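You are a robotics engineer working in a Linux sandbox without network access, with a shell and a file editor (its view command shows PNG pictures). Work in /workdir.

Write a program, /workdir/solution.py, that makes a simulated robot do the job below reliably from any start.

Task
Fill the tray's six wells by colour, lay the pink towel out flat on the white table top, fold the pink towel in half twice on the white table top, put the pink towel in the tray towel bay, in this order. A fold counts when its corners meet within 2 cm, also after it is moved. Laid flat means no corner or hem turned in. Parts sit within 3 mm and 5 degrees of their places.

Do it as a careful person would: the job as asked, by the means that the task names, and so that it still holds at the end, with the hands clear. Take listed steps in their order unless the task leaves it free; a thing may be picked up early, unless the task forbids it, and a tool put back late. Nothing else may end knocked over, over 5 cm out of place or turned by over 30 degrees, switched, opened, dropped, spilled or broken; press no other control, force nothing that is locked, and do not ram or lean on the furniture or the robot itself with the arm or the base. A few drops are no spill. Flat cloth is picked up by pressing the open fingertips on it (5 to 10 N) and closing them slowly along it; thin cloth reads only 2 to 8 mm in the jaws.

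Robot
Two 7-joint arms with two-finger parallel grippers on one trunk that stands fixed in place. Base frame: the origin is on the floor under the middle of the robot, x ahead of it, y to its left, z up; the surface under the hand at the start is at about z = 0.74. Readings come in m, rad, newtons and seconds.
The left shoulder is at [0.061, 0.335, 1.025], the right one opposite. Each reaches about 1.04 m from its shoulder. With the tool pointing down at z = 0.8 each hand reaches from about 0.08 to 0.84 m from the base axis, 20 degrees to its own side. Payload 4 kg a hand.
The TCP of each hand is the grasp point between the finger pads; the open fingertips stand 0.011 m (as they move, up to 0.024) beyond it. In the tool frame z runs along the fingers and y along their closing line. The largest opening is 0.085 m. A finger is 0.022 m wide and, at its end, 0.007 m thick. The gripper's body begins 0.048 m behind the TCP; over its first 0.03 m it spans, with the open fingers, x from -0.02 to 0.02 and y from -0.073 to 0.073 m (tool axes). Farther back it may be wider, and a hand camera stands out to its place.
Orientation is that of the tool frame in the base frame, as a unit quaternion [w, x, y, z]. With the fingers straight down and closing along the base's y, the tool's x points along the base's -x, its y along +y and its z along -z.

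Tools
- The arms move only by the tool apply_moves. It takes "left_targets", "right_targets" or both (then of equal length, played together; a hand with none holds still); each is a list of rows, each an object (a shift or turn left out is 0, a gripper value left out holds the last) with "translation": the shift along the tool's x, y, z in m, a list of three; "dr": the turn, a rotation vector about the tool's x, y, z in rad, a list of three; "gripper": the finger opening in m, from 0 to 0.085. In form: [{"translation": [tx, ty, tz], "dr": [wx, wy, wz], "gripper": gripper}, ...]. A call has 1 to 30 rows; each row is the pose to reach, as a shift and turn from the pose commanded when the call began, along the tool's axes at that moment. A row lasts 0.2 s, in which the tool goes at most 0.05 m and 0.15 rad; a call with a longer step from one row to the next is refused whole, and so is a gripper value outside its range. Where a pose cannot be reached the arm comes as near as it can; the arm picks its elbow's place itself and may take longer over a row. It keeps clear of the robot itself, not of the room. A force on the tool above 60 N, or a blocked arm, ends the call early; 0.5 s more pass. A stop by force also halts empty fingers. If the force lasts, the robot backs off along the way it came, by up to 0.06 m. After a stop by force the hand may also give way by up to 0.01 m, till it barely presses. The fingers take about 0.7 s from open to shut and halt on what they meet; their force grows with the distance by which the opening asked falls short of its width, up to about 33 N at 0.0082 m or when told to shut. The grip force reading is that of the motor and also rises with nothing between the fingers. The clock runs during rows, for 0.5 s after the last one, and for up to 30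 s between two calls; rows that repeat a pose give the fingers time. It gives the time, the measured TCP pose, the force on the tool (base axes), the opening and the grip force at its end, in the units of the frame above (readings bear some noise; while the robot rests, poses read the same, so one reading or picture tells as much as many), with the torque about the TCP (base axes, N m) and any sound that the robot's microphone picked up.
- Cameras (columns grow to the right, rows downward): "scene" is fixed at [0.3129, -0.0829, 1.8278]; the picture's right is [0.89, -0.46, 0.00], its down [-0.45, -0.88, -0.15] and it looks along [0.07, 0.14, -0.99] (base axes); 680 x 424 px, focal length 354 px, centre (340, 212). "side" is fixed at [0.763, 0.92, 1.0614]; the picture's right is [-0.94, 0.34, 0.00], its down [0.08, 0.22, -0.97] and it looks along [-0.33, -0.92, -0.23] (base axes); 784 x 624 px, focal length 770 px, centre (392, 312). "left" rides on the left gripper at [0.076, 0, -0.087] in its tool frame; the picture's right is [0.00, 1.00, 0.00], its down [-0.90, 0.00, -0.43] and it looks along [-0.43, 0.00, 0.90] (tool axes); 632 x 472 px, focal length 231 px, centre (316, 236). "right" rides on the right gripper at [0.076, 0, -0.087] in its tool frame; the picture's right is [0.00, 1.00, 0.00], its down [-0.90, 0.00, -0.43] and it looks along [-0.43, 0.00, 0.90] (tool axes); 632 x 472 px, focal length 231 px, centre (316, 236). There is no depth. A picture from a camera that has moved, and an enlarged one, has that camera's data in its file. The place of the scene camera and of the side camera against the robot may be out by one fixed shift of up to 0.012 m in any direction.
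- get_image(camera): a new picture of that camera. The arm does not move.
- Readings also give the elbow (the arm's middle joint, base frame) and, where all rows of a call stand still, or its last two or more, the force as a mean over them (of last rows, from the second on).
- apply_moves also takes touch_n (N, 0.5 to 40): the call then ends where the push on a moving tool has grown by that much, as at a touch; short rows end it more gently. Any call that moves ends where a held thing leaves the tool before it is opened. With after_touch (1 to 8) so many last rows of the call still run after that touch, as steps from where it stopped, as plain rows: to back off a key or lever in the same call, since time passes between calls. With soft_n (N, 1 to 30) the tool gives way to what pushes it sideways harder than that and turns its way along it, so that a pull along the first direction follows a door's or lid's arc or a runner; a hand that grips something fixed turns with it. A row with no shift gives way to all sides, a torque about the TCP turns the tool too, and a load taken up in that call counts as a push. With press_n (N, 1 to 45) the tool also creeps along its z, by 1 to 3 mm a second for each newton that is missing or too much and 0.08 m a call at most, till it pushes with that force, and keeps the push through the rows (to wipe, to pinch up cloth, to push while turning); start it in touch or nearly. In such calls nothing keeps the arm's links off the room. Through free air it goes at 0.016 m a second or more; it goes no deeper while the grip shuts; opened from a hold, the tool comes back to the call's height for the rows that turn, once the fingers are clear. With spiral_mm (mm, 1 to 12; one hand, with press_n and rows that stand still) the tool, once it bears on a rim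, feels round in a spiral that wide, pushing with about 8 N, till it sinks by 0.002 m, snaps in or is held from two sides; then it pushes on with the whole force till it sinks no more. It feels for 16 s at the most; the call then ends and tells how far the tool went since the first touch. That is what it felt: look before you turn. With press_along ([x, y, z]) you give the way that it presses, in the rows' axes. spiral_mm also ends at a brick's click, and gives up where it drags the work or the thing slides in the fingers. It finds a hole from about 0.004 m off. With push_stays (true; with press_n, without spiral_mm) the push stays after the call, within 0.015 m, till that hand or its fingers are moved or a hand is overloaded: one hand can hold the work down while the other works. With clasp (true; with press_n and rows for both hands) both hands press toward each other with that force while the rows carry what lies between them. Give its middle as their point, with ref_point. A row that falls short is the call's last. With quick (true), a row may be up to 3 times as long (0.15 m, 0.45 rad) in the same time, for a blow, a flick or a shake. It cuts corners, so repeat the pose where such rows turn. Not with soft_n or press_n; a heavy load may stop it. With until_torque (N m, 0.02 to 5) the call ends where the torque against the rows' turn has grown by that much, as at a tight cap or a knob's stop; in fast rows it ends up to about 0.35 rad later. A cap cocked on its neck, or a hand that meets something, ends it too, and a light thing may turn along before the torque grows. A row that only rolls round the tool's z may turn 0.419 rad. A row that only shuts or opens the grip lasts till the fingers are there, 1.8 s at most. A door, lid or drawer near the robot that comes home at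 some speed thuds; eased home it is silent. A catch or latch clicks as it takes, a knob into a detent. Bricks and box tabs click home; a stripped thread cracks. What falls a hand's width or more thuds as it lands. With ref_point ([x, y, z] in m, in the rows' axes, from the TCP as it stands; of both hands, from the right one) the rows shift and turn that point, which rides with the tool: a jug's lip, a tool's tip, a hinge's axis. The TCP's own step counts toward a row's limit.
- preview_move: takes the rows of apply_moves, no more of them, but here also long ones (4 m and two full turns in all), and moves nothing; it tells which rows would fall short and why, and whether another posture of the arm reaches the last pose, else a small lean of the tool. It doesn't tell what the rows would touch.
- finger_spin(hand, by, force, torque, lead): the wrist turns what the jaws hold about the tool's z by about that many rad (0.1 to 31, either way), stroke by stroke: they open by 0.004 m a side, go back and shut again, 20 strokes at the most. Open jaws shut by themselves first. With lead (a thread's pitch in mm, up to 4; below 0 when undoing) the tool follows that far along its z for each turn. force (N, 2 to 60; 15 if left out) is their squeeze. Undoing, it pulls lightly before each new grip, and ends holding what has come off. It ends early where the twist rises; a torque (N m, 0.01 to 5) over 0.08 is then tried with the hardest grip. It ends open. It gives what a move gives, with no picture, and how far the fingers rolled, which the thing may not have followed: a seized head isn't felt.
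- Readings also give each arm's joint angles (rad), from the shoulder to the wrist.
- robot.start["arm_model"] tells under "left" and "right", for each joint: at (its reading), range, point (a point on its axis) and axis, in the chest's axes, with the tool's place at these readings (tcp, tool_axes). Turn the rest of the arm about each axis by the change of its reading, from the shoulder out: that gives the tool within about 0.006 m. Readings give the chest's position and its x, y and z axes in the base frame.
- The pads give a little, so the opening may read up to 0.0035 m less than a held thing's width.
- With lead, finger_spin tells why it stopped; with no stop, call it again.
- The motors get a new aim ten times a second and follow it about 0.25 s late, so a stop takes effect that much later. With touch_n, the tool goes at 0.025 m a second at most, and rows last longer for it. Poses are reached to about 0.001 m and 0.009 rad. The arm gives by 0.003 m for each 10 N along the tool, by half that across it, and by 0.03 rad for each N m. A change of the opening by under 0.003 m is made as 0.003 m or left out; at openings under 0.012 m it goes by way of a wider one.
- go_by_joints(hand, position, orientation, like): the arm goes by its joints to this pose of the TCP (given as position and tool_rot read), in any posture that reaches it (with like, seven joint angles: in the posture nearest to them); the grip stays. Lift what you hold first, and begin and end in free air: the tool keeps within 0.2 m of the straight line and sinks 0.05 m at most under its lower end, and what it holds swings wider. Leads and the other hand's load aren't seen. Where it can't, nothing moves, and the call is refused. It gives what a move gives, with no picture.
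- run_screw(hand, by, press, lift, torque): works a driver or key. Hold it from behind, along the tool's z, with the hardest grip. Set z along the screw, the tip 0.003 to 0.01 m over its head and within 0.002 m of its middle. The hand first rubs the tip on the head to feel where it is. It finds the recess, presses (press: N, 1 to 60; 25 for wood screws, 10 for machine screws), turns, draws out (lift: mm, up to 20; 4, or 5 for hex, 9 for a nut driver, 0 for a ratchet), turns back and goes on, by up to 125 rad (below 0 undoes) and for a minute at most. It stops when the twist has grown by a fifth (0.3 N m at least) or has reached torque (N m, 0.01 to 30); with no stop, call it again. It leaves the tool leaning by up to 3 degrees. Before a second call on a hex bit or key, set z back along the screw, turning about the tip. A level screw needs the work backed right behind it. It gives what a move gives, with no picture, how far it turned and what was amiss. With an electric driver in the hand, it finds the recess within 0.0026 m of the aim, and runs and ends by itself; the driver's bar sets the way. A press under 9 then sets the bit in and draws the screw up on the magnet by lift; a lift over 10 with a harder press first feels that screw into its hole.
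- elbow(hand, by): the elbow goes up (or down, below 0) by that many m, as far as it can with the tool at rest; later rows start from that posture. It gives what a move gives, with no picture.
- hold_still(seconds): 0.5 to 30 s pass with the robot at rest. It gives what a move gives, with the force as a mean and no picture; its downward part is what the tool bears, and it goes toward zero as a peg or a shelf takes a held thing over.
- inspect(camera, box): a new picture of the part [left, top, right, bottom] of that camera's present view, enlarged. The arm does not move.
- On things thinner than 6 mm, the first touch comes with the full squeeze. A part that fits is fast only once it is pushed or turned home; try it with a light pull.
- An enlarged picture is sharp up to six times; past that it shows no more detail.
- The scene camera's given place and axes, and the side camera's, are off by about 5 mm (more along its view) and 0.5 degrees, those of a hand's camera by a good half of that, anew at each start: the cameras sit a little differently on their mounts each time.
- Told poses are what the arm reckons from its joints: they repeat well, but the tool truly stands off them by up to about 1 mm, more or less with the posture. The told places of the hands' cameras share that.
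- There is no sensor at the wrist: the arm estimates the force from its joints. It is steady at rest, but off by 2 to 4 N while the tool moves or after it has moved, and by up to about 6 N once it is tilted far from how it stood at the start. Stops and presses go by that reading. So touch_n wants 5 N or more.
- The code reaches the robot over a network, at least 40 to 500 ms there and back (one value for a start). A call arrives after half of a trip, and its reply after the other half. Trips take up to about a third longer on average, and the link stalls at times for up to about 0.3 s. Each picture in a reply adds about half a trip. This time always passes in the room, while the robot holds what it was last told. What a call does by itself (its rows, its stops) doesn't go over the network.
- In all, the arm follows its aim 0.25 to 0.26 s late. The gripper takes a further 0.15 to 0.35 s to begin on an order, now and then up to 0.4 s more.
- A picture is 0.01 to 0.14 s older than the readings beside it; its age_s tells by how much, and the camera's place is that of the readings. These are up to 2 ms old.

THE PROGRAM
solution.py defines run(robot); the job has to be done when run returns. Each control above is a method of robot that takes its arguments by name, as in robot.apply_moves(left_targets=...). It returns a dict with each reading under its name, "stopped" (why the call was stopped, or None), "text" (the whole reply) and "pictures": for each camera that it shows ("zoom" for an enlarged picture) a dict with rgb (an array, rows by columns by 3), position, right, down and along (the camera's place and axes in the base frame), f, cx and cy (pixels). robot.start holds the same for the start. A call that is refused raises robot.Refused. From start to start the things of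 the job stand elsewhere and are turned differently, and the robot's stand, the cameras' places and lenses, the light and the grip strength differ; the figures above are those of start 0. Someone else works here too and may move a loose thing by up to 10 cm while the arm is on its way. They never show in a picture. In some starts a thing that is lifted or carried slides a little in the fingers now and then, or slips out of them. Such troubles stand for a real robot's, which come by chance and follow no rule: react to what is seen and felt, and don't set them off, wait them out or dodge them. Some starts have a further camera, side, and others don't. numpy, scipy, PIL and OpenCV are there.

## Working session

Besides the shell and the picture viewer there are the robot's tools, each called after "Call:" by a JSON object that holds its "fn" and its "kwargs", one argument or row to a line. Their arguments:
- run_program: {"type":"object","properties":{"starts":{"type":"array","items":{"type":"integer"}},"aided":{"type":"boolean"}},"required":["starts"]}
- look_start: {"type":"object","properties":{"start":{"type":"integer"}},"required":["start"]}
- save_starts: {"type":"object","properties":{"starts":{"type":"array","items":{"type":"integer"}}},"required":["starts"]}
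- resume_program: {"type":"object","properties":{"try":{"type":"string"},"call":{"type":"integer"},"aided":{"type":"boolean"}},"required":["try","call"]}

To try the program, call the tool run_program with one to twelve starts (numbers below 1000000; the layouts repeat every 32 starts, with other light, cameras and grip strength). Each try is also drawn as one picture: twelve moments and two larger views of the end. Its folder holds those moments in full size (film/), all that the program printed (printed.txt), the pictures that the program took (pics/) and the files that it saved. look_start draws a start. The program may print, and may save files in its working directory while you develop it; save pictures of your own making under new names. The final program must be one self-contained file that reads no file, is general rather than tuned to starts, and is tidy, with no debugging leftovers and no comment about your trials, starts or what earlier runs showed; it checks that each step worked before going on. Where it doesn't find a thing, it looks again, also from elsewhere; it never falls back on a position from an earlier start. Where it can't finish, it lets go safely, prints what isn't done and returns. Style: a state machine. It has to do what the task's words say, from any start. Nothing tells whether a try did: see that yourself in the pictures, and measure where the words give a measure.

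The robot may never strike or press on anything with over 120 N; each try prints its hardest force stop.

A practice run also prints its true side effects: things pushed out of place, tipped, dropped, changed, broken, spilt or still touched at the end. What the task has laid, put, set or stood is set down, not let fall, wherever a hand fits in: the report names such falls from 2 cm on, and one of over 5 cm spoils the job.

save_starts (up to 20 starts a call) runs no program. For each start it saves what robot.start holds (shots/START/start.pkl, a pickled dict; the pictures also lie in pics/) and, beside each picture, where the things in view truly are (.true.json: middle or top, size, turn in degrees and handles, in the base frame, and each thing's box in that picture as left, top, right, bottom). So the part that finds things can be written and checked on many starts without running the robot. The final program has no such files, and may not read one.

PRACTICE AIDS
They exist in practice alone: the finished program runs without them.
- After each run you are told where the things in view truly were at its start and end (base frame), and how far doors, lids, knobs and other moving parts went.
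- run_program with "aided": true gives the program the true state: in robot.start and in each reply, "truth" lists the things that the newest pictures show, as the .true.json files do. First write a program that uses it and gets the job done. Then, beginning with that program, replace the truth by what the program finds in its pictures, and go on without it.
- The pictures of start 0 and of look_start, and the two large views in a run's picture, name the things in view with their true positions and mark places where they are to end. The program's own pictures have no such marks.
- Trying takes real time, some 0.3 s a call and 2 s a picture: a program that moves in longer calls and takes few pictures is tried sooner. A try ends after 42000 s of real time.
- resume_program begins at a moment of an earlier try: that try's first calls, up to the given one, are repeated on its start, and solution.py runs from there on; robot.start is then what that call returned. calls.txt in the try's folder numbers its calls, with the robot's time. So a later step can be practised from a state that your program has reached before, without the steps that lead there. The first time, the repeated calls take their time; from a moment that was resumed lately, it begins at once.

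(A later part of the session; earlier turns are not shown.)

```bash
cd /workdir/dev/src; cat 00_head.py 10_motion.py 20_vision.py
```

```text
"""Fill the tray's wells by colour, lay the towel flat, fold it twice and put it in the bay.

The job is a state machine (see Job.STATES). Every place that a hand goes to is
measured in pictures of the present start; only the shapes and colours of the
things and the robot's own build are known beforehand. Units: m, rad, N, s.
"""
import functools
import itertools
import math
from dataclasses import dataclass

import cv2
import numpy as np
from scipy.optimize import least_squares
from scipy.spatial.transform import Rotation

HANDS = ("left", "right")
UP = np.array([0.0, 0.0, 1.0])
TABLE_Z = 0.74


class Setback(Exception):
    """A step did not work; the state machine decides how to go on."""


def unit(v):
    v = np.asarray(v, float)
    return v / np.maximum(np.linalg.norm(v, axis=-1, keepdims=True), 1e-12)


def norm(v):
    return np.linalg.norm(v, axis=-1)


def at_height(xy, z):
    xy = np.asarray(xy, float)[..., :2]
    return np.concatenate([xy, np.broadcast_to(z, xy.shape[:-1])[..., None]], -1)


def heading(angle):
    return np.stack([np.cos(angle), np.sin(angle)], -1)


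def angle_of(v):
    return math.atan2(v[1], v[0])


def left_of(v):
    """The level vector a quarter turn anticlockwise from v."""
    return np.stack([-v[..., 1], v[..., 0]], -1)


def nearest_turn(angle, to, period=2 * math.pi):
    """The angle, changed by whole periods to lie nearest to another."""
    return to + (angle - to + period / 2) % period - period / 2


def turn_about(rotvec):
    return Rotation.from_rotvec(rotvec).as_matrix()


# ------------------------------------------------------------------ the arms

TOOL_DOWN = np.diag([-1.0, 1.0, -1.0])
FULL_OPEN = 0.085
ROW_TIME = 0.2
MAX_ROWS = 30
WRIST_TO_TCP = 0.309
WRIST_RANGE = (0.262, 0.718)      # distance of the wrist from the shoulder
YAW_RANGE = math.radians(135)     # to either side of the last joint's middle


def tip_length(opening):
    """How far the fingertips stand beyond the TCP; they swing on links."""
    return math.sqrt(0.057 ** 2 - (opening / 2 - 0.006) ** 2) - 0.0327


def hand_boxes(opening):
    """The hand as boxes in the tool frame: an array of (low corner, high corner)."""
    gap, tip = opening / 2, tip_length(opening)
    finger = [((-0.011, gap, tip - 0.010), (0.011, gap + 0.008, tip)),
              ((-0.011, gap, tip - 0.036), (0.011, gap + 0.015, tip - 0.010)),
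              ((-0.020, gap, -0.05), (0.020, min(gap + 0.042, 0.074), tip - 0.036))]
    mirrored = [((a[0], -b[1], a[2]), (b[0], -a[1], b[2])) for a, b in finger]
    rest = [((-0.022, -0.074, -0.085), (0.022, 0.074, -0.048)),
            ((-0.047, -0.047, -0.300), (0.047, 0.047, -0.075)),
            ((-0.072, -0.018, -0.115), (-0.030, 0.018, -0.072)),
            ((0.040, -0.020, -0.125), (0.105, 0.020, -0.072))]
    return np.array(finger + mirrored + rest)


class Pose:
    """A place of the TCP. The tool points down, turned by yaw about the vertical
    (not wrapped), then leant so that the fingers point along the level vector lean."""

    def __init__(self, xyz, yaw, lean=(0.0, 0.0), grip=None):
        self.xyz = np.array(xyz, float)
        self.yaw = float(yaw)
        self.lean = np.array(lean, float)
        self.grip = grip

    @classmethod
    def of(cls, xyz, rot, near_yaw):
        z = rot[:, 2]
        lean = unit(z[:2]) * math.atan2(norm(z[:2]), -z[2])
        level = turn_about([lean[1], -lean[0], 0.0]).T @ rot @ TOOL_DOWN
        return cls(xyz, nearest_turn(angle_of(level[:, 0]), near_yaw), lean)

    def rot(self):
        return turn_about([self.lean[1], -self.lean[0], 0.0]) @ turn_about(UP * self.yaw) @ TOOL_DOWN

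    def but(self, xyz=None, z=None, by=0.0, yaw=None, lean=None, grip=None):
        xyz = self.xyz if xyz is None else xyz
        return Pose((xyz if z is None else at_height(xyz, z)) + np.asarray(by),
                    self.yaw if yaw is None else yaw, self.lean if lean is None else lean, grip)

    def towards(self, other, share):
        return Pose(self.xyz + share * (other.xyz - self.xyz), self.yaw + share * (other.yaw - self.yaw),
                    self.lean + share * (other.lean - self.lean), other.grip)

    def turn_to(self, other):
        return math.hypot(other.yaw - self.yaw, norm(other.lean - self.lean))

    def clearance(self, opening, points):
        """The distance of each point from the hand."""
        local = ((points - self.xyz) @ self.rot)[:, None]
        boxes = hand_boxes(opening)
        return norm(np.maximum(np.maximum(boxes[:, 0] - local, local - boxes[:, 1]), 0)).min(1)


class Arms:
    """Moves the hands along paths of poses and keeps their latest readings."""

    def __init__(self, robot):
        self.robot = robot
        self.reading = robot.start
        chest = np.array(robot.start["chest position"])
        self.shoulder = {h: chest + robot.start["arm_model"][h]["point"][1] for h in HANDS}
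        self.opening = {h: FULL_OPEN for h in HANDS}
        self.aim = {}
        for h in HANDS:
            self.forget_aim(h)

    def pose(self, hand):
        """The measured pose."""
        w, x, y, z = self.reading[hand + "_tool_rot"]
        near = self.aim[hand].yaw if hand in self.aim else self.yaw_by_joints(hand)
        return Pose.of(self.reading[hand + "_position"], Rotation.from_quat([x, y, z, w]).as_matrix(), near)

    def yaw_by_joints(self, hand):
        roll = self.reading[hand + "_joint angles"][6] * (-1 if hand == "left" else 1)
        return self.middle_yaw(hand, self.reading[hand + "_position"]) + roll

    def forget_aim(self, hand):
        self.aim.pop(hand, None)
        self.aim[hand] = self.pose(hand)

    def width(self, hand):
        return self.reading[hand + "_grip_width"]

    def middle_yaw(self, hand, xy):
        """The yaw at which the last joint is in the middle of its range."""
        return angle_of(np.asarray(xy)[:2] - self.shoulder[hand][:2]) - math.pi

    def reaches(self, hand, pose):
        wrist = pose.xyz - WRIST_TO_TCP * pose.rot[:, 2]
        return (WRIST_RANGE[0] <= norm(wrist - self.shoulder[hand]) <= WRIST_RANGE[1]
                and abs(pose.yaw - self.middle_yaw(hand, wrist)) <= YAW_RANGE)

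    def leant_into_reach(self, hand, pose):
        """The pose, leant as little as it takes for the arm to get there."""
        outward = unit((pose.xyz - self.shoulder[hand])[:2])
        for lean in sorted(np.arange(-0.5, 1.1, 0.04), key=abs):
            leant = pose.but(lean=pose.lean + lean * outward, grip=pose.grip)
            if self.reaches(hand, leant):
                return leant
        return pose

    def move(self, paths, speed=0.24, rest=0, **options):
        """Goes through the poses given for each hand, all hands in step. Returns why
        it was stopped, or None; a pose that is not reached counts as a stop."""
        tracks = self._tracks({h: p if isinstance(p, list) else [p] for h, p in paths.items()}, speed, rest)
        count = len(next(iter(tracks.values())))
        start = 0
        while start < count:
            end = start + 1
            while end < min(count, start + MAX_ROWS) and all(
                    self.aim[h].turn_to(t[end]) < 2.9 for h, t in tracks.items()):
                end += 1
            stopped = self._play({h: t[start:end] for h, t in tracks.items()}, options)
            if stopped:
                return stopped
            start = end
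        return None

    def _tracks(self, paths, speed, rest):
        tracks = {h: [] for h in paths}
        last = {h: self.aim[h] for h in paths}
        for goals in zip(*paths.values()):
            goals = dict(zip(paths, goals))
            rows = max(max(norm(g.xyz - last[h].xyz) / (speed * ROW_TIME), last[h].turn_to(g) / 0.14)
                       for h, g in goals.items())
            rows = max(1, math.ceil(rows))
            for h, goal in goals.items():
                tracks[h] += [last[h].towards(goal, (i + 1) / rows) for i in range(rows)]
            last = goals
        return {h: t + t[-1:] * rest for h, t in tracks.items()}

    def _play(self, tracks, options):
        targets = {}
        for h, track in tracks.items():
            aim = self.aim[h]
            rows = targets[h + "_targets"] = []
            for pose in track:
                rows.append({"translation": (aim.rot.T @ (pose.xyz - aim.xyz)).tolist(),
                             "dr": Rotation.from_matrix(aim.rot.T @ pose.rot).as_rotvec().tolist()})
                if pose.grip is not None:
                    rows[-1]["gripper"] = self.opening[h] = float(np.clip(pose.grip, 0, FULL_OPEN))
        self.reading = self.robot.apply_moves(**targets, **options)
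        stopped = self.reading["stopped"]
        if not stopped and "out of reach" in self.reading["text"]:
            stopped = "out of reach"
        for h, track in tracks.items():
            measured = self.pose(h) if stopped else Pose.of(self.pose(h).xyz, self.pose(h).rot, track[-1].yaw)
            settled = not stopped and not options and norm(measured.xyz - track[-1].xyz) < 0.002
            self.aim[h] = track[-1].towards(measured, 0.3 if settled else 1.0)
        return stopped

    def go(self, paths, **options):
        """A move that has to get to its end."""
        stopped = self.move(paths, **options)
        if stopped:
            raise Setback("a move was stopped: " + stopped)

    def grip(self, hand, opening):
        return self.move({hand: self.aim[hand].but(grip=opening)})

    def swing(self, hand, pose):
        """Goes through free air by the joints and ends with the elbow up."""
        side = -1 if hand == "left" else 1
        middle = self.middle_yaw(hand, pose.xyz)
        like = [side * (middle + math.pi), 0.5, 0.0, 1.5, 0.0, 1.1, side * (pose.yaw - middle)]
        x, y, z, w = Rotation.from_matrix(pose.rot).as_quat().tolist()
        try:
            self.reading = self.robot.go_by_joints(hand=hand, position=pose.xyz.tolist(),
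                                                   orientation=[w, x, y, z], like=like)
        except self.robot.Refused as refusal:
            raise Setback(f"the {hand} arm finds no way: {refusal}") from None
        self.forget_aim(hand)


# ------------------------------------------------------------------ the cameras

# Hue (degrees) and saturation of the log colour ratios, after white balance: the range
# of the hue, then the least saturation where a gloss pales it, the usual least and the most.
COLOURS = {"green": (135, 205, 0.12, 0.22, 9.0), "orange": (44, 68, 0.30, 0.74, 9.0),
           "red": (4, 42, 0.30, 0.66, 9.0), "blue": (215, 264, 0.12, 0.30, 9.0),
           "purple": (266, 325, 0.12, 0.21, 9.0), "wood": (60, 88, 0.30, 0.36, 0.88),
           "pink": (-14, 38, 0.14, 0.19, 0.72)}


def colour_terms(rgb, white):
    """Hue, saturation and log brightness of pixels, against the table's white."""
    r, g, b = np.moveaxis(np.log((rgb + 2.0) / (white + 2.0)), -1, 0)
    across, along = r - g, 1.155 * ((r + g) / 2 - b)
    return (np.degrees(np.arctan2(along, across)) + 30) % 360 - 30, np.hypot(across, along), (r + g + b) / 3


def has_colour(terms, colour, pale=False):
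    hue, saturation, brightness = terms
    if colour == "black":
        return (brightness < (-0.7 if pale else -0.9)) & (saturation < (0.42 if pale else 0.36))
    hue_from, hue_to, palest, least, most = COLOURS[colour]
    return (hue > hue_from) & (hue < hue_to) & (saturation > (palest if pale else least)) & (saturation < most)


class View:
    """One picture with its camera. mount is the camera's own small shift and turn."""

    def __init__(self, picture, white, mount=np.zeros(6)):
        self.rgb = cv2.GaussianBlur(picture["rgb"].astype(np.float32), (0, 0), 0.8)
        self.height, self.width = self.rgb.shape[:2]
        self.f = picture["f"]
        self.centre = np.array([picture["cx"], picture["cy"]], float)
        self.told_place = np.array(picture["position"], float)
        self.told_axes = np.array([picture["right"], picture["down"], picture["along"]], float).T
        self.white = white
        self.hidden = np.zeros((self.height, self.width), np.uint8)
        self.remount(mount)

    def remount(self, mount):
        self.place = self.told_place + self.told_axes @ mount[:3]
        self.axes = self.told_axes @ turn_about(mount[3:])

    def project(self, points):
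        local = (points - self.place) @ self.axes
        return self.centre + self.f * local[..., :2] / np.maximum(local[..., 2:], 1e-3)

    def rays(self, pixels):
        return at_height((pixels - self.centre) / self.f, 1.0) @ self.axes.T

    def on_level(self, pixels, z):
        rays = self.rays(pixels)
        return self.place + rays * (z - self.place[2]) / np.minimum(rays[..., 2:], -1e-3)

    def sample(self, image, pixels, outside=0.0):
        """Values of an image of this view at pixels (any shape that ends in 2)."""
        flat = np.clip(pixels.reshape(-1, 2) - 0.5, -9, 9999).astype(np.float32)
        flat = np.pad(flat, ((0, -len(flat) % 512), (0, 0))).reshape(-1, 512, 2)
        values = cv2.remap(image, flat, None, cv2.INTER_LINEAR, borderValue=(outside,) * 4)
        return values.reshape(-1, *image.shape[2:])[:pixels.size // 2].reshape(*pixels.shape[:-1], *image.shape[2:])

    def sees(self, pixels):
        return self.sample(self.hidden, pixels, outside=255) == 0

    def covered_by(self, pieces, margin=0):
        """The pixels that convex pieces in front of the camera take up."""
        covered = np.zeros((self.height, self.width), np.uint8)
        for piece in pieces:
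            hull = cv2.convexHull(np.clip(self.project(piece), -2e4, 2e4).astype(np.int32))
            cv2.fillConvexPoly(covered, hull, 255)
            if margin:
                cv2.polylines(covered, [hull], True, 255, 2 * margin)
        return covered

    def hide(self, pieces, margin=0):
        """Marks what convex pieces take up as not to be used."""
        self.hidden |= self.covered_by(pieces, margin)

    def hide_hand(self, pose, opening):
        for box in hand_boxes(opening)[:-1]:
            corners = np.array(list(itertools.product(*np.maximum(box, [-1, -1, -0.09]).T)))
            points = pose.xyz + corners @ pose.rot.T
            if ((points - self.place) @ self.axes[:, 2]).min() > 0.005:
                self.hide([points], margin=round(self.f * 0.015))

    def terms(self):
        return colour_terms(self.rgb, self.white)

    def mask(self, colour):
        return (has_colour(self.terms, colour) & (self.hidden == 0)).astype(np.float32)

    def balance(self, table_z):
        """Takes the white from the bare table, where enough of it is in view."""
        pixels = np.stack(np.meshgrid(np.arange(4, self.width, 8), np.arange(4, self.height, 8)), -1) + 0.5
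        ground = self.on_level(pixels, table_z)
        rgb = self.sample(self.rgb, pixels)
        bare = self.sees(pixels) & (np.abs(ground[..., 0] - 0.58) < 0.3) & (np.abs(ground[..., 1]) < 0.45)
        if self.white is None:
            bare &= rgb.max(-1) < 1.45 * rgb.min(-1)
            self.white = np.median(rgb[bare] if bare.sum() > 50 else rgb.reshape(-1, 3), 0)
        _, saturation, brightness = colour_terms(rgb, self.white)
        bare &= (saturation < 0.15) & (brightness > -0.6)
        if bare.mean() > 0.12:
            self.white = np.median(rgb[bare], 0)

    def edges(self, colour, pixels, normals, reach):
        """Looks along the outward normals for the edge at which the colour ends. Returns how
        far from the pixels that is, whether an edge was found, and whether one could be."""
        half = max(2, round(self.f / 200))
        steps = np.arange(-reach - half - 1, reach + half + 2)
        line = pixels[:, None] + steps[:, None] * normals[:, None]
        aside = left_of(normals)[:, None] * half / 4
        rgb = sum(self.sample(self.rgb, line + k * aside) for k in range(-2, 3)) / 5
        seen = self.sees(line)
        coloured = np.cumsum(has_colour(colour_terms(rgb, self.white), colour, pale=True), 1)
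        slope = norm(np.gradient(rgb, axis=1))
        at = np.arange(half + 1, len(steps) - half - 1)
        inside = (coloured[:, at - 1] - coloured[:, at - half - 1]) / half
        outside = (coloured[:, at + half + 1] - coloured[:, at + 1]) / half
        peak = (slope[:, at] >= slope[:, at - 1]) & (slope[:, at] > slope[:, at + 1]) & seen[:, at]
        quality = peak * slope[:, at] / (slope[:, at] + 4) * inside * (1 - 0.6 * outside)
        best = (quality * np.exp(-(steps[at] / reach) ** 2)).argmax(1)
        rows = np.arange(len(pixels))
        before, top, after = (slope[rows, at[best] + k] for k in (-1, 0, 1))
        offset = steps[at[best]] + 0.5 * (after - before) / np.maximum(2 * top - before - after, 1e-6)
        return offset, quality[rows, best] > 0.17, seen[:, len(steps) // 2]


class Eyes:
    """Takes pictures with the hand cameras and the scene camera."""

    def __init__(self, robot, arms):
        self.robot, self.arms = robot, arms
        self.table_z = TABLE_Z
        self.mount = {h: np.zeros(6) for h in (*HANDS, "scene")}
        self.whole = {}

    def _view(self, camera, picture):
        view = View(picture, self.whole[camera].white if camera in self.whole else None, self.mount[camera])
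        if camera in HANDS:
            view.hide_hand(self.arms.pose(camera), self.arms.width(camera))
        return view

    def look(self, camera):
        view = self._view(camera, self.robot.get_image(camera=camera)["pictures"][camera])
        view.balance(self.table_z)
        self.whole[camera] = view
        return view

    def close_up(self, whole, camera, points, margin=12):
        """An enlarged picture of the points, from where the whole view was taken."""
        pixels = whole.project(np.asarray(points).reshape(-1, 3))
        size = np.array([whole.width, whole.height])
        span = size * np.clip(((np.ptp(pixels, axis=0) + 2 * margin) / size).max(), 1 / 5, 1)
        corner = np.clip((pixels.min(0) + pixels.max(0) - span) / 2, 0, size - span)
        box = [int(v) for v in (*corner, *(corner + span))]
        return self._view(camera, self.robot.inspect(camera=camera, box=box)["pictures"]["zoom"])


def resample(outline, count):
    """Evenly spaced places on a closed polygon: the edge each lies on and how far along it."""
    lengths = norm(np.roll(outline, -1, 0) - outline)
    ends = np.cumsum(lengths)
    at = (np.arange(count) + 0.5) / count * ends[-1]
    edge = np.searchsorted(ends, at)
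    return edge, 1 - (ends[edge] - at) / lengths[edge]


def silhouette(view, pieces, covers=(), count=110):
    """Points on the outline of convex pieces, clear of those that only cover them, and the
    outline's normals in the picture."""
    pixels = [view.project(p).astype(np.float32) for p in (*pieces, *covers)]
    hulls = [cv2.convexHull(p, returnPoints=False)[:, 0] for p in pixels]
    points, normals = [], []
    for k, (piece, flat, hull) in enumerate(zip(pieces, pixels, hulls)):
        edge, share = resample(flat[hull], count // len(pieces))
        a, b = hull[edge], np.roll(hull, -1)[edge]
        point = piece[a] + share[:, None] * (piece[b] - piece[a])
        normal = left_of(unit(flat[b] - flat[a]))
        normal *= np.sign(((flat[a] - flat[hull].mean(0)) * normal).sum(1, keepdims=True))
        free = [all(cv2.pointPolygonTest(pixels[j][hulls[j]], tuple(p), True) < -2
                    for j in range(len(pixels)) if j != k) for p in view.project(point).tolist()]
        points.append(point[free])
        normals.append(normal[free])
    return np.vstack(points), np.vstack(normals)


def fit_outline(view, outline, foot, rot, freedoms, reach):
    """Shifts and turns a rigid thing till its outline lies on the edges of its colours.

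    outline(foot, rot) lists (colour, points, normals); each of the freedoms is a shift
    and a turn about the foot, as large as the doubt in it; reach is how far off the
    outline may be at first. Returns the new foot and rot and the share that fits."""
    freedoms = np.asarray(freedoms, float)
    per_metre = view.f / norm(foot - view.place)
    fine = max(0.6, 0.00025 * per_metre)
    amounts = np.zeros(len(freedoms))
    fitting = 0.0
    for scale in (1.0, 1.0, 0.6, 0.35, 0.2, 0.1, 0.0):
        search = max(3, round(scale * reach * per_metre), round(4 * fine))
        twist = amounts @ freedoms
        origin = foot + twist[:3]
        slopes, offsets, visible = [], [], 0
        for colour, points, normals in outline(origin, turn_about(twist[3:]) @ rot):
            if len(points):
                pixels = view.project(points)
                offset, found, seen = view.edges(colour, pixels, normals, search)
                moved = points + 0.01 * (freedoms[:, None, :3] + np.cross(freedoms[:, None, 3:], points - origin))
                slopes.append((100 * (view.project(moved) - pixels) * normals).sum(-1).T[found])
                offsets.append(offset[found])
                visible += seen.sum()
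        if sum(map(len, offsets)) < 8:
            return foot, rot, 0.0
        slopes, offsets = np.vstack(slopes), np.concatenate(offsets)
        step = np.zeros(len(freedoms))
        for width in np.geomspace(max(fine, search / 2), max(fine, search / 6), 4):
            weights = 0.25 / width ** 2 / (1 + ((offsets - slopes @ step) / width) ** 2) ** 2
            step = np.linalg.solve((slopes.T * weights) @ slopes + np.eye(len(step)),
                                   (slopes.T * weights) @ offsets - amounts)
        amounts = amounts + step
        fitting = (np.abs(offsets - slopes @ step) < 2.5 * fine).sum() / max(visible, 20)
    twist = amounts @ freedoms
    return foot + twist[:3], turn_about(twist[3:]) @ rot, fitting


def shifts(directions, doubt):
    return [np.r_[np.asarray(d) * doubt, 0, 0, 0] for d in directions]


def turns(axes, doubt, pivot=np.zeros(3)):
    """Freedoms to turn about a pivot, which is given from the foot."""
    return [np.r_[np.cross(pivot, a), a] * doubt for a in axes]


LEVEL = np.eye(3)[:2]
```

```bash
cd /workdir/dev/src; cat 30_things.py
```

```text
# ------------------------------------------------------------------ the parts and the tray

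@dataclass(frozen=True)
class Kind:
    """A part's shape: radii at heights above its foot, as far as it has its colour."""
    colour: str
    profile: tuple
    height: float
    grip_at: float      # height of the place that is taken between the pads
    plain_at: tuple     # heights without a label

    @property
    def radius(self):
        return max(r for r, _ in self.profile)

    @property
    def has_head(self):
        return self.colour == "purple"

    @property
    def flat_top(self):
        return self.profile[-1][1] == self.height

    @property
    def grip_width(self):
        return 2 * (HEAD_RADIUS if self.has_head else self.radius)


HEAD_RADIUS, HEAD_AT, HEAD_HALF = 0.009, 0.104, 0.025
HEAD_PROFILE = ((0.005, -0.018), (0.009, -0.014), (0.009, 0.014), (0.005, 0.018))
KINDS = {k.colour: k for k in (
    Kind("green", ((.026, 0), (.027, .001), (.027, .045), (.026, .046)), .046, .037, (.008, .025, .042)),
    Kind("orange", ((.019, 0), (.020, .001), (.020, .0485), (.0185, .050)), .050, .038, (.006, .040, .048)),
    Kind("black", ((.0155, 0), (.0165, .001), (.0165, .0505), (.015, .052)), .052, .039, (.007, .042, .050)),
    Kind("red", ((.010, 0), (.011, .001), (.011, .0595), (.009, .062)), .062, .044, (.008, .045, .058)),
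    Kind("blue", ((.013, 0), (.014, .001), (.014, .062), (.012, .069)), .086, .050, (.006, .016, .056)),
    Kind("purple", ((.005, 0), (.006, .001), (.006, .088)), .113, .091, (.030, .050, .070, .104)))}

TRAY_HEIGHT = 0.024
TRAY_FLOOR = 0.005
RING_WIDTH = 0.006
TRAY_HALF = np.array([0.109, 0.152])    # along the row of wells, and from the bay to the wells
BAY_SHIFT = -0.044
BAY_HALF = 0.101
CIRCLE = heading(np.linspace(0, 2 * math.pi, 48, endpoint=False))


class Part:
    """A part at a place; the z of rot is its axis, the x that of the roller's head."""

    def __init__(self, kind, foot, rot=np.eye(3)):
        self.kind, self.foot, self.rot = kind, np.array(foot, float), rot

    def at(self, height):
        return self.foot + height * self.rot[:, 2]

    @property
    def tilt(self):
        return math.acos(np.clip(self.rot[2, 2], -1, 1))

    def pieces(self):
        pieces = [np.vstack([at_height(CIRCLE * r, z) for r, z in self.kind.profile])]
        if self.kind.has_head:
            head = np.vstack([at_height(CIRCLE * r, x) for r, x in HEAD_PROFILE])
            pieces.append(head[:, [2, 0, 1]] + UP * HEAD_AT)
        return [self.foot + p @ self.rot.T for p in pieces]

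    def cap(self):
        """The piece that stands on the coloured body, if there is one."""
        radius, body_top = self.kind.profile[-1]
        if self.kind.has_head or self.kind.flat_top:
            return []
        return [self.foot + np.vstack([at_height(CIRCLE * radius, z) for z in (body_top, self.kind.height)]) @ self.rot.T]

    def surface(self):
        """Points all over the part and under its overhang, for keeping clear of it."""
        kind = self.kind
        heights = np.linspace(0, kind.height, round(kind.height / 0.008))
        points = [at_height(CIRCLE[::3] * kind.radius, z) for z in heights]
        if kind.has_head:
            points += [at_height(CIRCLE[::12] * HEAD_RADIUS, x)[:, [2, 0, 1]] + UP * z
                       for x in np.linspace(-HEAD_HALF, HEAD_HALF, 7) for z in (HEAD_AT, 0.08, 0.055)]
        return self.foot + np.vstack(points) @ self.rot.T

    def fitted(self, view, freedoms, reach, above=0.0):
        """The part as its outline above a level fits the picture best, and the share of it that fits."""
        def outline(foot, rot):
            part = Part(self.kind, foot, rot)
            points, normals = silhouette(view, part.pieces(), part.cap())
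            return [(self.kind.colour, points[points[:, 2] > above], normals[points[:, 2] > above])]
        foot, rot, share = fit_outline(view, outline, self.foot, self.rot, freedoms, reach)
        return Part(self.kind, foot, rot), share

    def best_fitted(self, view, freedoms, offsets):
        """The best of several fits that begin at offsets from here."""
        fits = [Part(self.kind, self.foot + offset, self.rot).fitted(view, freedoms, 0.005) for offset in offsets]
        return max(fits, key=lambda fit: fit[1] - 8 * norm(fit[0].foot - self.foot))

    def overlap(self, view):
        """How well the part's outline and its colour cover each other near it, 0 to 1."""
        drawn = view.covered_by(self.pieces())
        rim = max(2, round(0.006 * view.f / norm(self.foot - view.place)))
        around = (cv2.dilate(drawn, np.ones((2 * rim + 1,) * 2)) > drawn) & (view.hidden == 0)
        drawn = drawn > view.covered_by(self.cap())
        inside = drawn & (view.hidden == 0)
        mask = view.mask(self.kind.colour)
        return max(0.0, (mask[inside].sum() - mask[around].sum()) / max(inside.sum(), 0.5 * drawn.sum(), 1))


def standing_scores(view, kind, feet):
    """For each foot, how much the view looks as if the part stood there (NaN if hidden).
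    The top counts most, since a glossy side seen from above mirrors the table."""
    mask = view.mask(kind.colour)
    facing = at_height(unit((view.place - feet)[:, :2]), 0.0)[:, None]
    aside = at_height(left_of(facing), 0.0)

    def ring(degrees, radius, heights):
        turn = heading(np.radians(degrees))
        around = feet[:, None] + radius * (turn[:, :1] * facing + turn[:, 1:] * aside)
        return view.project(np.concatenate([around + UP * z for z in heights], 1))
    inner = [ring([-40, 0, 40], 0.8 * kind.radius, kind.plain_at)]
    outer = [ring([-90, 90], kind.radius + 0.007, kind.plain_at[:3])]
    if kind.flat_top:
        inner.append(ring(range(0, 360, 20), kind.radius - 0.003, [kind.height]))
        outer.append(ring(range(105, 256, 30), kind.radius + 0.005, [kind.height]))
    inner, outer = np.concatenate(inner, 1), np.concatenate(outer, 1)
    scores = view.sample(mask, inner).mean(1) - view.sample(mask, outer).mean(1)
    return np.where(view.sees(inner).mean(1) > 0.8, scores, np.nan)


def find_standing(views, kind, feet):
    """The standing part among the given feet that the views agree on best, or None."""
    scores = np.array([standing_scores(v, kind, feet) for v in views])
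    agreed = np.nansum(scores, 0) / (np.isfinite(scores).sum(0) + 0.3)
    best = agreed.argmax()
    if agreed[best] < 0.25:
        return None
    able = [v for v, s in zip(views, scores) if s[best] > 0.2]
    view = min(able, key=lambda v: norm(v.place - feet[best]) / v.f)
    part = Part(kind, feet[best])
    if not kind.flat_top:
        sight = at_height(unit((feet[best] - view.place)[:2]), 0.0)
        spins = np.arange(0, math.pi, math.pi / 12) if kind.has_head else [0.0]

        def likeness(part):
            return sum(part.overlap(v) for v in able)
        part = max((Part(kind, part.foot, turn_about(UP * s)) for s in spins), key=likeness)
        part = max((Part(kind, part.foot + d * sight, part.rot) for d in np.arange(-0.021, 0.022, 0.003)), key=likeness)
    part, _ = part.fitted(view, shifts(LEVEL, 0.004) + turns([UP], 0.3 * kind.has_head), 0.005)
    return part if part.overlap(view) > 0.2 else None


def grid(low, high, step):
    xs, ys = (np.arange(a, b, step) for a, b in zip(low, high))
    return np.stack(np.meshgrid(xs, ys, indexing="ij"), -1)


class Tray:
    """The tray: the middle of its top, its turn, and each well's place on it by colour."""

    def __init__(self, top, rot, wells):
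        self.top, self.rot, self.wells = np.array(top, float), rot, wells

    def place(self, xy, z=0.0):
        return self.top + at_height(xy, z) @ self.rot.T

    def well(self, colour):
        return self.place(self.wells[colour])

    def seat(self, colour):
        return self.place(self.wells[colour], TRAY_FLOOR - TRAY_HEIGHT)

    def ring(self, colour, wider=0.0):
        return self.place(self.wells[colour] + CIRCLE * (KINDS[colour].radius + RING_WIDTH + wider))

    def rings(self):
        return np.vstack([self.ring(c) for c in self.wells])

    def covers(self, points, margin=0.0):
        return (np.abs(((at_height(points, 0.0) - self.top) @ self.rot)[..., :2]) < TRAY_HALF + margin).all(-1)

    def ring_outline(self, view, colour):
        points = self.ring(colour)
        pixels = view.project(points)
        normals = left_of(unit(np.roll(pixels, -1, 0) - np.roll(pixels, 1, 0)))
        return points, normals * np.sign(((pixels - pixels.mean(0)) * normals).sum())

    def fitted(self, view, reach, colours=None, rise=0.0):
        """The tray as its rings fit the picture best, and the share of them that fits."""
        def outline(top, rot):
            return [(c, *Tray(top, rot, self.wells).ring_outline(view, c)) for c in colours or self.wells]
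        middle = self.rings().mean(0) - self.top
        freedoms = shifts(LEVEL, reach) + shifts([UP], rise) + turns([UP], 5 * reach, middle)
        top, rot, share = fit_outline(view, outline, self.top, self.rot, freedoms, reach)
        return Tray(top, rot, self.wells), share

    def followed(self, view, reach=0.014):
        """Like fitted, for a tray that may have slid some way."""
        steps = at_height(grid((-reach, -reach), (reach, reach), 0.002).reshape(-1, 2), 0.0)
        score = -norm(steps)
        for colour in self.wells:
            inside, outside = (view.sample(view.mask(colour), view.project(self.ring(colour, wider) + steps[:, None]))
                               for wider in (-0.003, 0.003))
            score += (inside * (1 - outside)).sum(1)
        return Tray(self.top + steps[score.argmax()], self.rot, self.wells).fitted(view, 0.004)


def plan_map(views, colour, places, z):
    """For each place on a level, the share of the views that show the colour there."""
    shown = seen = 0
    for view in views:
        pixels = view.project(at_height(places, z))
        shown = shown + view.sample(view.mask(colour), pixels)
        seen = seen + view.sees(pixels)
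    return (shown / np.maximum(seen, 1)).astype(np.float32)


def largest_patch(mask):
    count, labels, stats, _ = cv2.connectedComponentsWithStats(mask.astype(np.uint8))
    return labels == 1 + stats[1:, cv2.CC_STAT_AREA].argmax() if count > 1 else np.zeros(mask.shape, bool)


def find_tray(views, table_z, wells=None):
    """The tray by its wood, and the wells by their coloured rings unless they are known."""
    step, top_z = 0.002, table_z + TRAY_HEIGHT
    places = grid((0.15, -0.5), (0.95, 0.7), step)
    wood = cv2.morphologyEx((plan_map(views, "wood", places, top_z) > 0.4).astype(np.uint8),
                            cv2.MORPH_CLOSE, np.ones((3, 3)))
    wood = largest_patch(wood)
    if wood.sum() < 50:
        return None
    middle, sides, degrees = cv2.minAreaRect((places[wood] * 1000).astype(np.float32))
    if np.abs(np.sort(sides) / 2000 - TRAY_HALF).max() > 0.012:
        return None
    rot = turn_about(UP * math.radians(degrees + (90 if sides[0] > sides[1] else 0)))
    tray = Tray(at_height(np.array(middle) / 1000, top_z), rot, wells or {})
    strip = grid((-TRAY_HALF[0], BAY_SHIFT + BAY_HALF), TRAY_HALF, step)

    def colours_on(spots):
        return {c: plan_map(views, c, tray.place(spots), top_z) for c in KINDS}
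    ends = [colours_on(strip), colours_on(-strip)]
    amounts = [sum(np.sqrt(m.sum()) for m in end.values()) for end in ends]
    if amounts[1] > amounts[0]:
        tray.rot = rot @ turn_about(UP * math.pi)
    if not wells:
        for colour, shown in ends[int(amounts[1] > amounts[0])].items():
            radius = (KINDS[colour].radius + RING_WIDTH) / step
            distance = norm(grid((-25, -25), (26, 26), 1))
            disc, around = distance < radius, np.abs(distance - radius - 2) < 1.5
            match = cv2.filter2D(shown, -1, disc / disc.sum() - around / around.sum(), borderType=cv2.BORDER_CONSTANT)
            if match.max() < 0.25:
                return None
            tray.wells[colour] = strip[np.unravel_index(match.argmax(), match.shape)]
    return tray


def calibrate(views, tray):
    """Finds the camera's seat on its mount, the tray's height and the wells' exact places
    from views of the rings from several sides. Returns mount, tray and the misfit."""
    colours = list(tray.wells)
    edges = []
    for view in views:
        pixels, which = [], []
        near, _ = tray.followed(view)
        for k, colour in enumerate(colours):
            alone, share = near.fitted(view, 0.004, [colour], rise=0.008)
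            points, normals = alone.ring_outline(view, colour)
            offset, found, _ = view.edges(colour, view.project(points), normals, 4)
            if share > 0.5:
                pixels.append((view.project(points) + offset[:, None] * normals)[found])
                which += [k] * found.sum()
        if pixels:
            edges.append((view, np.vstack(pixels), np.array(which)))
    if len(edges) < 3 or len(set(np.concatenate([which for _, _, which in edges]))) < len(colours):
        raise Setback("the wells' rings are not seen well enough")
    radii = np.array([KINDS[c].radius + RING_WIDTH for c in colours])
    doubts = np.r_[[0.003] * 3, [0.006] * 3, 0.0003, 0.0003, [0.01] * 2 * len(colours)]
    first = np.array([tray.well(c)[:2] for c in colours])

    def misfits(x):
        values = x * doubts
        centres = first + values[8:].reshape(-1, 2)
        result = []
        for view, pixels, which in edges:
            view.remount(values[:6])
            ground = view.on_level(pixels, tray.top[2] + values[6])[:, :2]
            result.append((norm(ground - centres[which]) - radii[which] - values[7]) / 0.0005)
        return np.concatenate(result + [x])
    solution = least_squares(misfits, np.zeros(len(doubts)), loss="soft_l1")
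    values = solution.x * doubts
    centres = at_height(first + values[8:].reshape(-1, 2), 0.0)
    shift = at_height((centres[:, :2] - first).mean(0), values[6])
    wells = dict(zip(colours, ((centres - at_height(tray.top + shift, 0.0)) @ tray.rot)[:, :2]))
    return values[:6], Tray(tray.top + shift, tray.rot, wells), 0.0005 * np.median(np.abs(solution.fun))
```

```bash
cd /workdir/dev/src; cat 40_wells.py 90_job.py
```

```text
# ------------------------------------------------------------------ filling the wells

PAD_DEPTH = 0.012       # from the fingertips to the middle of the hold
APPROACH_GAP = 0.014    # how much wider than a part the jaws are as they come down
RELEASE_GAP = 0.007
SQUEEZE = 0.004
TILTS = (0.0, -0.15, 0.15, -0.3, 0.3, -0.42)
TRAVEL_HEIGHT = 0.165   # of the TCP over the table; the fingers clear every part


def hold_pose(kind, foot, yaw, tilt):
    """The pose that holds a standing part, tilted about the jaws' closing line."""
    pose = Pose(foot, yaw, tilt * heading(yaw))
    return pose.but(by=UP * kind.grip_at - pose.rot[:, 2] * (tip_length(kind.grip_width) - PAD_DEPTH))


def risk(clearance):
    return 30 * np.exp(-np.minimum(clearance, 0.03) / 0.002)


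class Holds:
    """The reachable poses that hold a part at a place, and what each of them risks."""

    def __init__(self, arms, hand, part, gap, others, clutter, any_spin=True):
        kind = part.kind
        middle = arms.middle_yaw(hand, part.foot)
        first, count = (0.0, 24) if any_spin else (angle_of(part.rot[:, 0]), 2)
        yaws = [nearest_turn(first + 2 * math.pi * k / count, middle) for k in range(count)]
        options = [(tilt, hold_pose(kind, part.foot, yaw, tilt)) for yaw in yaws for tilt in TILTS]
        options = [(tilt, pose) for tilt, pose in options
                   if arms.reaches(hand, pose) and arms.reaches(hand, pose.but(by=UP * 0.06))]
        self.tilts = np.array([tilt for tilt, _ in options])
        self.poses = [pose for _, pose in options]

        def clearances(points):
            points = points[norm((points - part.foot)[:, :2]) < 0.14]
            return np.array([pose.clearance(kind.grip_width + gap, points).min(initial=1.0) for pose in self.poses])
        self.own_cost = (np.abs(self.tilts) + 0.1 * np.array([pose.yaw - middle for pose in self.poses]) ** 2
                         + 0.1 * risk(clearances(clutter)))
        self.risks = {colour: risk(clearances(points)) for colour, points in others.items()}

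    def best(self, present, tilt):
        """The cost and the pose of the best hold at a tilt, among the parts that are present."""
        costs = self.own_cost + sum(self.risks[colour] for colour in present if colour in self.risks)
        costs = np.where(self.tilts == tilt, costs, 1e6)
        return (costs.min(), self.poses[costs.argmin()]) if self.poses else (1e6, None)


class WellFiller:
    """The states that bring the parts to their wells."""

    def __init__(self, arms, eyes):
        self.arms, self.eyes = arms, eyes
        self.hand = "left"
        self.tray = None
        self.loose = {}             # the parts on the table, by colour
        self.seated = {}            # the turn of each part that is in its well
        self.clutter = np.zeros((0, 3))
        self.target = None          # the colour in work
        self.take_at = self.set_at = self.tilt = None
        self.held = None            # the part in the hand, in the tool's frame

    # -- looking

    def in_well(self, colour):
        return Part(KINDS[colour], self.tray.seat(colour), self.seated.get(colour, np.eye(3)))

    def lookouts(self):
        """Views of the table from one place after another."""
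        for x, y, lean in ((0.42, 0.22, 0.0), (0.66, 0.25, 0.3), (0.50, 0.45, 0.1), (0.52, 0.0, 0.2)):
            yaw = nearest_turn(math.pi, self.arms.middle_yaw(self.hand, (x, y)))
            pose = Pose((x, y, self.eyes.table_z + 0.33), yaw, (lean, 0.0))
            self.travel(self.arms.leant_into_reach(self.hand, pose))
            yield self.eyes.look(self.hand)

    def travel(self, pose, height=TRAVEL_HEIGHT):
        """Goes up, across and down to a pose."""
        now = self.arms.aim[self.hand]
        level = self.eyes.table_z + height
        path = [self.arms.leant_into_reach(self.hand, p.but(z=level)) if p.xyz[2] < level else p for p in (now, pose)]
        across = [self.arms.leant_into_reach(self.hand, path[0].towards(path[1], k / 6)) for k in range(1, 6)]
        far = norm(pose.xyz - now.xyz) > 0.1
        self.arms.go({self.hand: [path[0].but(), *(across if far else []), path[1], pose]})

    def places_near(self, middle, reach, step=0.004):
        feet = at_height(grid(middle[:2] - reach, middle[:2] + reach, step).reshape(-1, 2), self.eyes.table_z)
        return feet[~self.tray.covers(feet)]

    def locate_tray(self):
        """Finds the tray, and learns from its rings how the hand's camera sits."""
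        views = []
        for view in self.lookouts():
            views.append(view)
            tray = find_tray(views, self.eyes.table_z)
            if tray:
                break
        else:
            raise Setback("the tray is not in sight")
        middle = tray.rings().mean(0)
        views = []
        for turn in (-1.6, 0.0, 1.6):
            pose = Pose(at_height(middle, self.eyes.table_z + TRAVEL_HEIGHT), self.arms.middle_yaw(self.hand, middle) + turn)
            self.travel(self.arms.leant_into_reach(self.hand, pose.but(by=-0.025 * pose.rot[:, 0])))
            views.append(self.eyes.close_up(self.eyes.look(self.hand), self.hand, tray.rings(), margin=25))
        mount, tray, misfit = calibrate(views, tray)
        if misfit > 0.0003:
            raise Setback("the views of the rings do not agree")
        self.eyes.mount[self.hand], self.tray = mount, tray
        note('mount', mount * 1000, misfit, tray.top, 'cam-tcp', (views[-1].told_place - self.arms.pose(self.hand).xyz - self.arms.pose(self.hand).rot @ [.0763, 0, -.087]) * 1000)
        return "survey"

    def follow_tray(self, views):
        """Brings the tray's place up to date; says whether it was seen."""
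        for view in views:
            for guess in (self.tray, find_tray([view], self.eyes.table_z, self.tray.wells)):
                if guess:
                    tray, share = guess.followed(view)
                    if share > 0.5:
                        self.tray = tray
                        return True
        return False

    def survey(self):
        """Finds the parts that are not yet in their wells."""
        views = []
        wanted = [colour for colour in KINDS if colour not in self.seated]
        for view in self.lookouts():
            views.append(view)
            if len(views) > 1:
                self.follow_tray(views)
                for seen in views:
                    self.hide_wells(seen)
                feet = self.places_near(np.array([0.6, 0.15]), np.array([0.38, 0.45]))
                found = {colour: find_standing(views, KINDS[colour], feet) for colour in wanted}
                self.loose = {colour: part for colour, part in found.items() if part}
                if len(self.loose) == len(wanted):
                    break
        if not self.loose:
            raise Setback("no part is in sight")
        note('found', {c: terr(p) for c, p in self.loose.items()})
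        self.map_clutter(views)
        return "choose"

    def map_clutter(self, views):
        """Notes where the towel and the wooden things are, to keep the fingers off them."""
        places = grid((0.2, -0.3), (0.98, 0.6), 0.006).reshape(-1, 2)
        for part in self.loose.values():
            places = places[norm(places - part.foot[:2]) > part.kind.radius + 0.006]
        table_z = self.eyes.table_z
        self.clutter = np.vstack([at_height(places[plan_map(views, colour, places, table_z + seen_at) > 0.7], table_z + top)
                                  for colour, seen_at, top in (("wood", 0.024, 0.024), ("pink", 0.015, 0.04))])

    # -- planning

    def holds(self, colour):
        """The holds on a part where it stands and in its well."""
        loose = {c: part.surface() for c, part in self.loose.items() if c != colour}
        seats = {c: self.in_well(c).surface() for c in KINDS if c != colour}
        nothing = np.zeros((0, 3))
        part = self.loose[colour]
        return (Holds(self.arms, self.hand, part, APPROACH_GAP, loose,
                      np.vstack([self.clutter, *(seats[c] for c in self.seated)]), not part.kind.has_head),
                Holds(self.arms, self.hand, self.in_well(colour), RELEASE_GAP, seats,
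                      np.vstack([nothing, *loose.values()])))

    @staticmethod
    def best_transfer(holds, loose, seated):
        """The cost of the best way to move a part, the poses that take and set it, and their tilt."""
        ways = [(holds[0].best(loose, tilt), holds[1].best(seated, tilt), tilt) for tilt in TILTS]
        take, put, tilt = min(ways, key=lambda way: way[0][0] + way[1][0])
        return take[0] + put[0], take[1], put[1], tilt

    def choose(self):
        """Picks the part to go on with, from the order that leaves the fingers most room."""
        if len(self.seated) == len(KINDS):
            return "check wells"
        if not self.loose:
            return "survey"
        holds = {colour: self.holds(colour) for colour in self.loose}

        @functools.cache
        def best_order(left):
            if not left:
                return 0.0, None
            seated = set(KINDS) - left - (set(KINDS) - set(self.loose) - set(self.seated))
            return min((self.best_transfer(holds[c], left, seated)[0] + best_order(left - {c})[0]
                        + 0.01 * len(left) * KINDS[c].height, c) for c in left)
        self.target = best_order(frozenset(self.loose))[1]
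        self.plan(holds[self.target])
        return "approach"

    def plan(self, holds):
        cost, self.take_at, self.set_at, self.tilt = self.best_transfer(holds, self.loose, self.seated)
        if cost >= 1e6:
            raise Setback(f"the {self.target} part is out of reach")

    # -- moving a part

    def sight_target(self, reach):
        """Finds the target anew, in an enlarged picture. Returns the whole view and how far it has moved."""
        before = self.loose[self.target]
        whole = self.eyes.look(self.hand)
        self.hide_wells(whole)
        part = find_standing([whole], before.kind, self.places_near(before.foot, reach, 0.003))
        if part is None:
            raise Setback(f"the {self.target} part is no longer where it was")
        view = self.eyes.close_up(whole, self.hand, np.vstack(part.pieces()))
        sight = at_height(unit((part.foot - view.place)[:2]), 0.0)
        part, share = part.best_fitted(view, shifts(LEVEL, 0.005) + turns([UP], 0.3 * part.kind.has_head),
                                       np.outer([0, -0.007, 0.007], sight))
        if share < 0.3:
            raise Setback(f"the {self.target} part's outline is not clear")
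        note('sight', self.target, part.foot, share, terr(part))
        self.loose[self.target] = part
        return whole, norm(part.foot - before.foot)

    def approach(self):
        """Goes over the target and takes a closer look at it and at its neighbours."""
        kind = KINDS[self.target]
        height = max(TRAVEL_HEIGHT, kind.height + 0.07)
        over = self.take_at.but(z=self.eyes.table_z + height, grip=kind.grip_width + APPROACH_GAP)
        self.travel(self.arms.leant_into_reach(self.hand, over))
        whole, moved = self.sight_target(0.13)
        for colour, part in self.loose.items():
            if colour != self.target and norm(part.foot - self.loose[self.target].foot) < 0.16:
                self.loose[colour] = find_standing([whole], part.kind, self.places_near(part.foot, 0.12)) or part
        yaw = self.take_at.yaw
        self.plan(self.holds(self.target))
        return "approach" if moved > 0.03 or abs(self.take_at.yaw - yaw) > 0.8 else "grasp"

    def grasp(self):
        """Comes down round the target, closes on it and notes how it sits in the hand."""
        arms, hand, kind = self.arms, self.hand, KINDS[self.target]
        above = UP * (kind.height - kind.grip_at + PAD_DEPTH + 0.018)
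        self.travel(self.take_at.but(by=above), max(TRAVEL_HEIGHT, kind.height + 0.07))
        if self.sight_target(0.03)[1] > 0.008:
            return "approach"
        part = self.loose[self.target]
        yaw = nearest_turn(angle_of(part.rot[:, 0]), self.take_at.yaw, math.pi) if kind.has_head else self.take_at.yaw
        pose = hold_pose(kind, part.foot, yaw, self.tilt)
        arms.go({hand: pose.but(by=above - UP * 0.008)})
        arms.go({hand: pose}, touch_n=7)
        arms.grip(hand, kind.grip_width - SQUEEZE)
        if not self.has_part():
            raise Setback(f"the jaws missed the {self.target} part")
        pose = arms.pose(hand)
        self.held = Part(kind, (part.foot - pose.xyz) @ pose.rot * [1, 0, 1], pose.rot.T @ part.rot)
        del self.loose[self.target]
        return "carry"

    def has_part(self):
        width = KINDS[self.target].grip_width
        return abs(self.arms.width(self.hand) - width) < 0.003 and self.arms.reading[self.hand + "_grasp_force"] > 6

    def carried(self, pose):
        return Part(self.held.kind, pose.xyz + pose.rot @ self.held.foot, pose.rot @ self.held.rot)

    def upright_at(self, foot):
        """The pose that holds the carried part upright with its foot at a place."""
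        axis = self.carried(self.set_at).rot[:, 2]
        rot = turn_about(np.cross(axis, UP)) @ self.set_at.rot
        return Pose.of(foot - rot @ self.held.foot, rot, self.set_at.yaw)

    def headroom(self, start, end):
        """The height over the table at which a carried part's foot clears what is on its way."""
        way = np.linspace(start[:2], end[:2], 20)
        parts = [*self.loose.values(), *map(self.in_well, self.seated)]
        tops = [p.at(p.kind.height)[2] - self.eyes.table_z for p in parts if norm(way - p.foot[:2]).min() < 0.12]
        return max([0.065, *tops]) + 0.02

    def carry(self):
        """Takes the part to a place just beyond its well, from which the camera sees both apart."""
        part, well = self.carried(self.arms.pose(self.hand)), self.tray.well(self.target)
        beyond = well[:2] + (1.7 * part.kind.radius + 0.003) * heading(self.set_at.yaw)
        pose = self.upright_at(at_height(beyond, self.eyes.table_z + self.headroom(part.foot, well)))
        self.travel(self.arms.leant_into_reach(self.hand, pose), pose.xyz[2] - self.eyes.table_z)
        if self.sight_well() > 0.015:
            seats = {c: self.in_well(c).surface() for c in self.seated}
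            holds = Holds(self.arms, self.hand, self.in_well(self.target), RELEASE_GAP, seats, np.zeros((0, 3)))
            self.set_at = holds.best(self.seated, self.tilt)[1] or self.set_at
            return "carry"
        return "insert"

    def sight_well(self):
        """Measures the part in the hand and the tray in one picture. Returns how far the well has moved."""
        if not self.has_part():
            raise Setback(f"the {self.target} part has slipped out")
        pose, before = self.arms.pose(self.hand), self.tray.well(self.target)
        part = self.carried(pose)
        whole = self.eyes.look(self.hand)
        self.hide_parts(whole, part)
        if not self.follow_tray([whole]):
            raise Setback("the tray is no longer where it was")
        view = self.eyes.close_up(whole, self.hand, np.vstack([*part.pieces(), self.tray.ring(self.target, 0.012)]))
        across, closing, pivot = at_height(heading(pose.yaw), 0.0), pose.rot[:, 1], part.rot[:, 2] * part.kind.grip_at
        freedoms = (shifts([across], 0.003) + shifts([closing], 0.0015) + shifts([UP], 0.0005)
                    + turns([closing], 0.06, pivot) + turns([across], 0.04 if part.kind.has_head else 0.005, pivot))
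        fitted, share = part.best_fitted(view, freedoms, np.outer([0, -0.007, 0.007], across))
        note('held', self.target, (fitted.foot - part.foot) * 1000, 'share', share, 'tilt', math.degrees(fitted.tilt), terr(fitted))
        if share > 0.25:
            part = fitted
            self.held = Part(part.kind, (part.foot - pose.xyz) @ pose.rot, pose.rot.T @ part.rot)
        self.hide_parts(view, part)
        tray, share = self.tray.fitted(view, 0.003)
        if share > 0.4:
            self.tray = tray
        return norm(self.tray.well(self.target) - before)

    def hide_parts(self, view, *more):
        for part in (*map(self.in_well, self.seated), *more):
            view.hide(part.pieces() + part.cap(), 2)

    def hide_wells(self, view):
        view.hide([self.tray.ring(colour, 0.003) for colour in KINDS])
        self.hide_parts(view)

    def insert(self):
        """Lowers the part into its well, feeling for the floor. A touch on the rim tells anew how
        far the foot stands out of the jaws."""
        arms, hand = self.arms, self.hand
        well, seat = self.tray.well(self.target), self.tray.seat(self.target)
        over = self.upright_at(at_height(well, self.carried(arms.aim[hand]).foot[2]))
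        arms.go({hand: [arms.leant_into_reach(hand, over), self.upright_at(well + UP * 0.022)]}, speed=0.15, rest=1)
        touched = arms.move({hand: self.upright_at(seat - UP * 0.008)}, touch_n=7)
        if not self.has_part():
            raise Setback(f"the {self.target} part has slipped out")
        pose = arms.pose(hand)
        rise = self.carried(pose).foot[2] - well[2]
        note('rise', rise * 1000, touched and touched[:60], terr(self.carried(pose)))
        if rise < -0.004:
            return "release"
        self.held.foot += pose.rot.T @ UP * (-0.0005 - rise)
        return "carry"

    def release(self):
        """Lets go of the part, withdraws and looks whether it sits in its well."""
        arms, hand, colour = self.arms, self.hand, self.target
        spin = angle_of(self.carried(arms.pose(hand)).rot[:, 0])
        arms.grip(hand, KINDS[colour].grip_width + RELEASE_GAP)
        self.held = None
        self.seated[colour] = turn_about(UP * spin)
        arms.go({hand: arms.aim[hand].but(by=UP * 0.06)}, speed=0.15)
        if not self.looks_seated(colour, self.eyes.look(hand)):
            del self.seated[colour]
            raise Setback(f"the {colour} part does not sit in its well")
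        return "choose"

    def looks_seated(self, colour, whole):
        """Whether what stands out of the well is just where a part on its floor would be."""
        part = self.in_well(colour)
        view = self.eyes.close_up(whole, self.hand, np.vstack(part.pieces()))
        freedoms = shifts(LEVEL, 0.004) + turns([UP], 0.3 * part.kind.has_head)
        fitted, share = part.fitted(view, freedoms, 0.005, above=self.tray.top[2] + 0.012)
        note('seated', colour, (fitted.foot - part.foot) * 1000, share, terr(part))
        return share > 0.35 and norm(fitted.foot - part.foot) < (0.006 if part.kind.has_head else 0.004)


# ------------------------------------------------------------------ the state machine

class Job:
    def __init__(self, robot):
        self.arms = Arms(robot)
        self.eyes = Eyes(robot, self.arms)
        self.wells = wells = WellFiller(self.arms, self.eyes)
        # state: (what it does, the state that follows a setback, how often it may be entered)
        self.states = {
            "prepare": (self.prepare, "prepare", 2),
            "locate tray": (wells.locate_tray, "locate tray", 4),
            "survey": (wells.survey, "survey", 10),
            "choose": (wells.choose, "survey", 25),
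            "approach": (wells.approach, "survey", 30),
            "grasp": (wells.grasp, "let go", 20),
            "carry": (wells.carry, "let go", 20),
            "insert": (wells.insert, "let go", 20),
            "release": (wells.release, "survey", 15),
            "check wells": (lambda: "done", "done", 1),
            "let go": (self.let_go, "survey", 10),
        }

    def prepare(self):
        """Brings both arms into their easy posture, the right one out of the way."""
        for hand, xy in (("right", (0.40, -0.45)), ("left", (0.45, 0.30))):
            self.arms.swing(hand, Pose(at_height(xy, TABLE_Z + 0.30), self.arms.middle_yaw(hand, xy)))
        return "locate tray"

    def let_go(self):
        arms = self.arms
        arms.grip("left", min(FULL_OPEN, arms.width("left") + 0.01))
        self.wells.held = None
        return "survey"

    def run(self, state="prepare"):
        visits = dict.fromkeys(self.states, 0)
        while state != "done":
            action, after_setback, allowed = self.states[state]
            visits[state] += 1
            if visits[state] > allowed:
                print("given up in", state)
                return
            note('==', state, self.wells.target)
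            try:
                state = action()
            except Setback as setback:
                print(f"{state}: {setback}")
                state = after_setback
```

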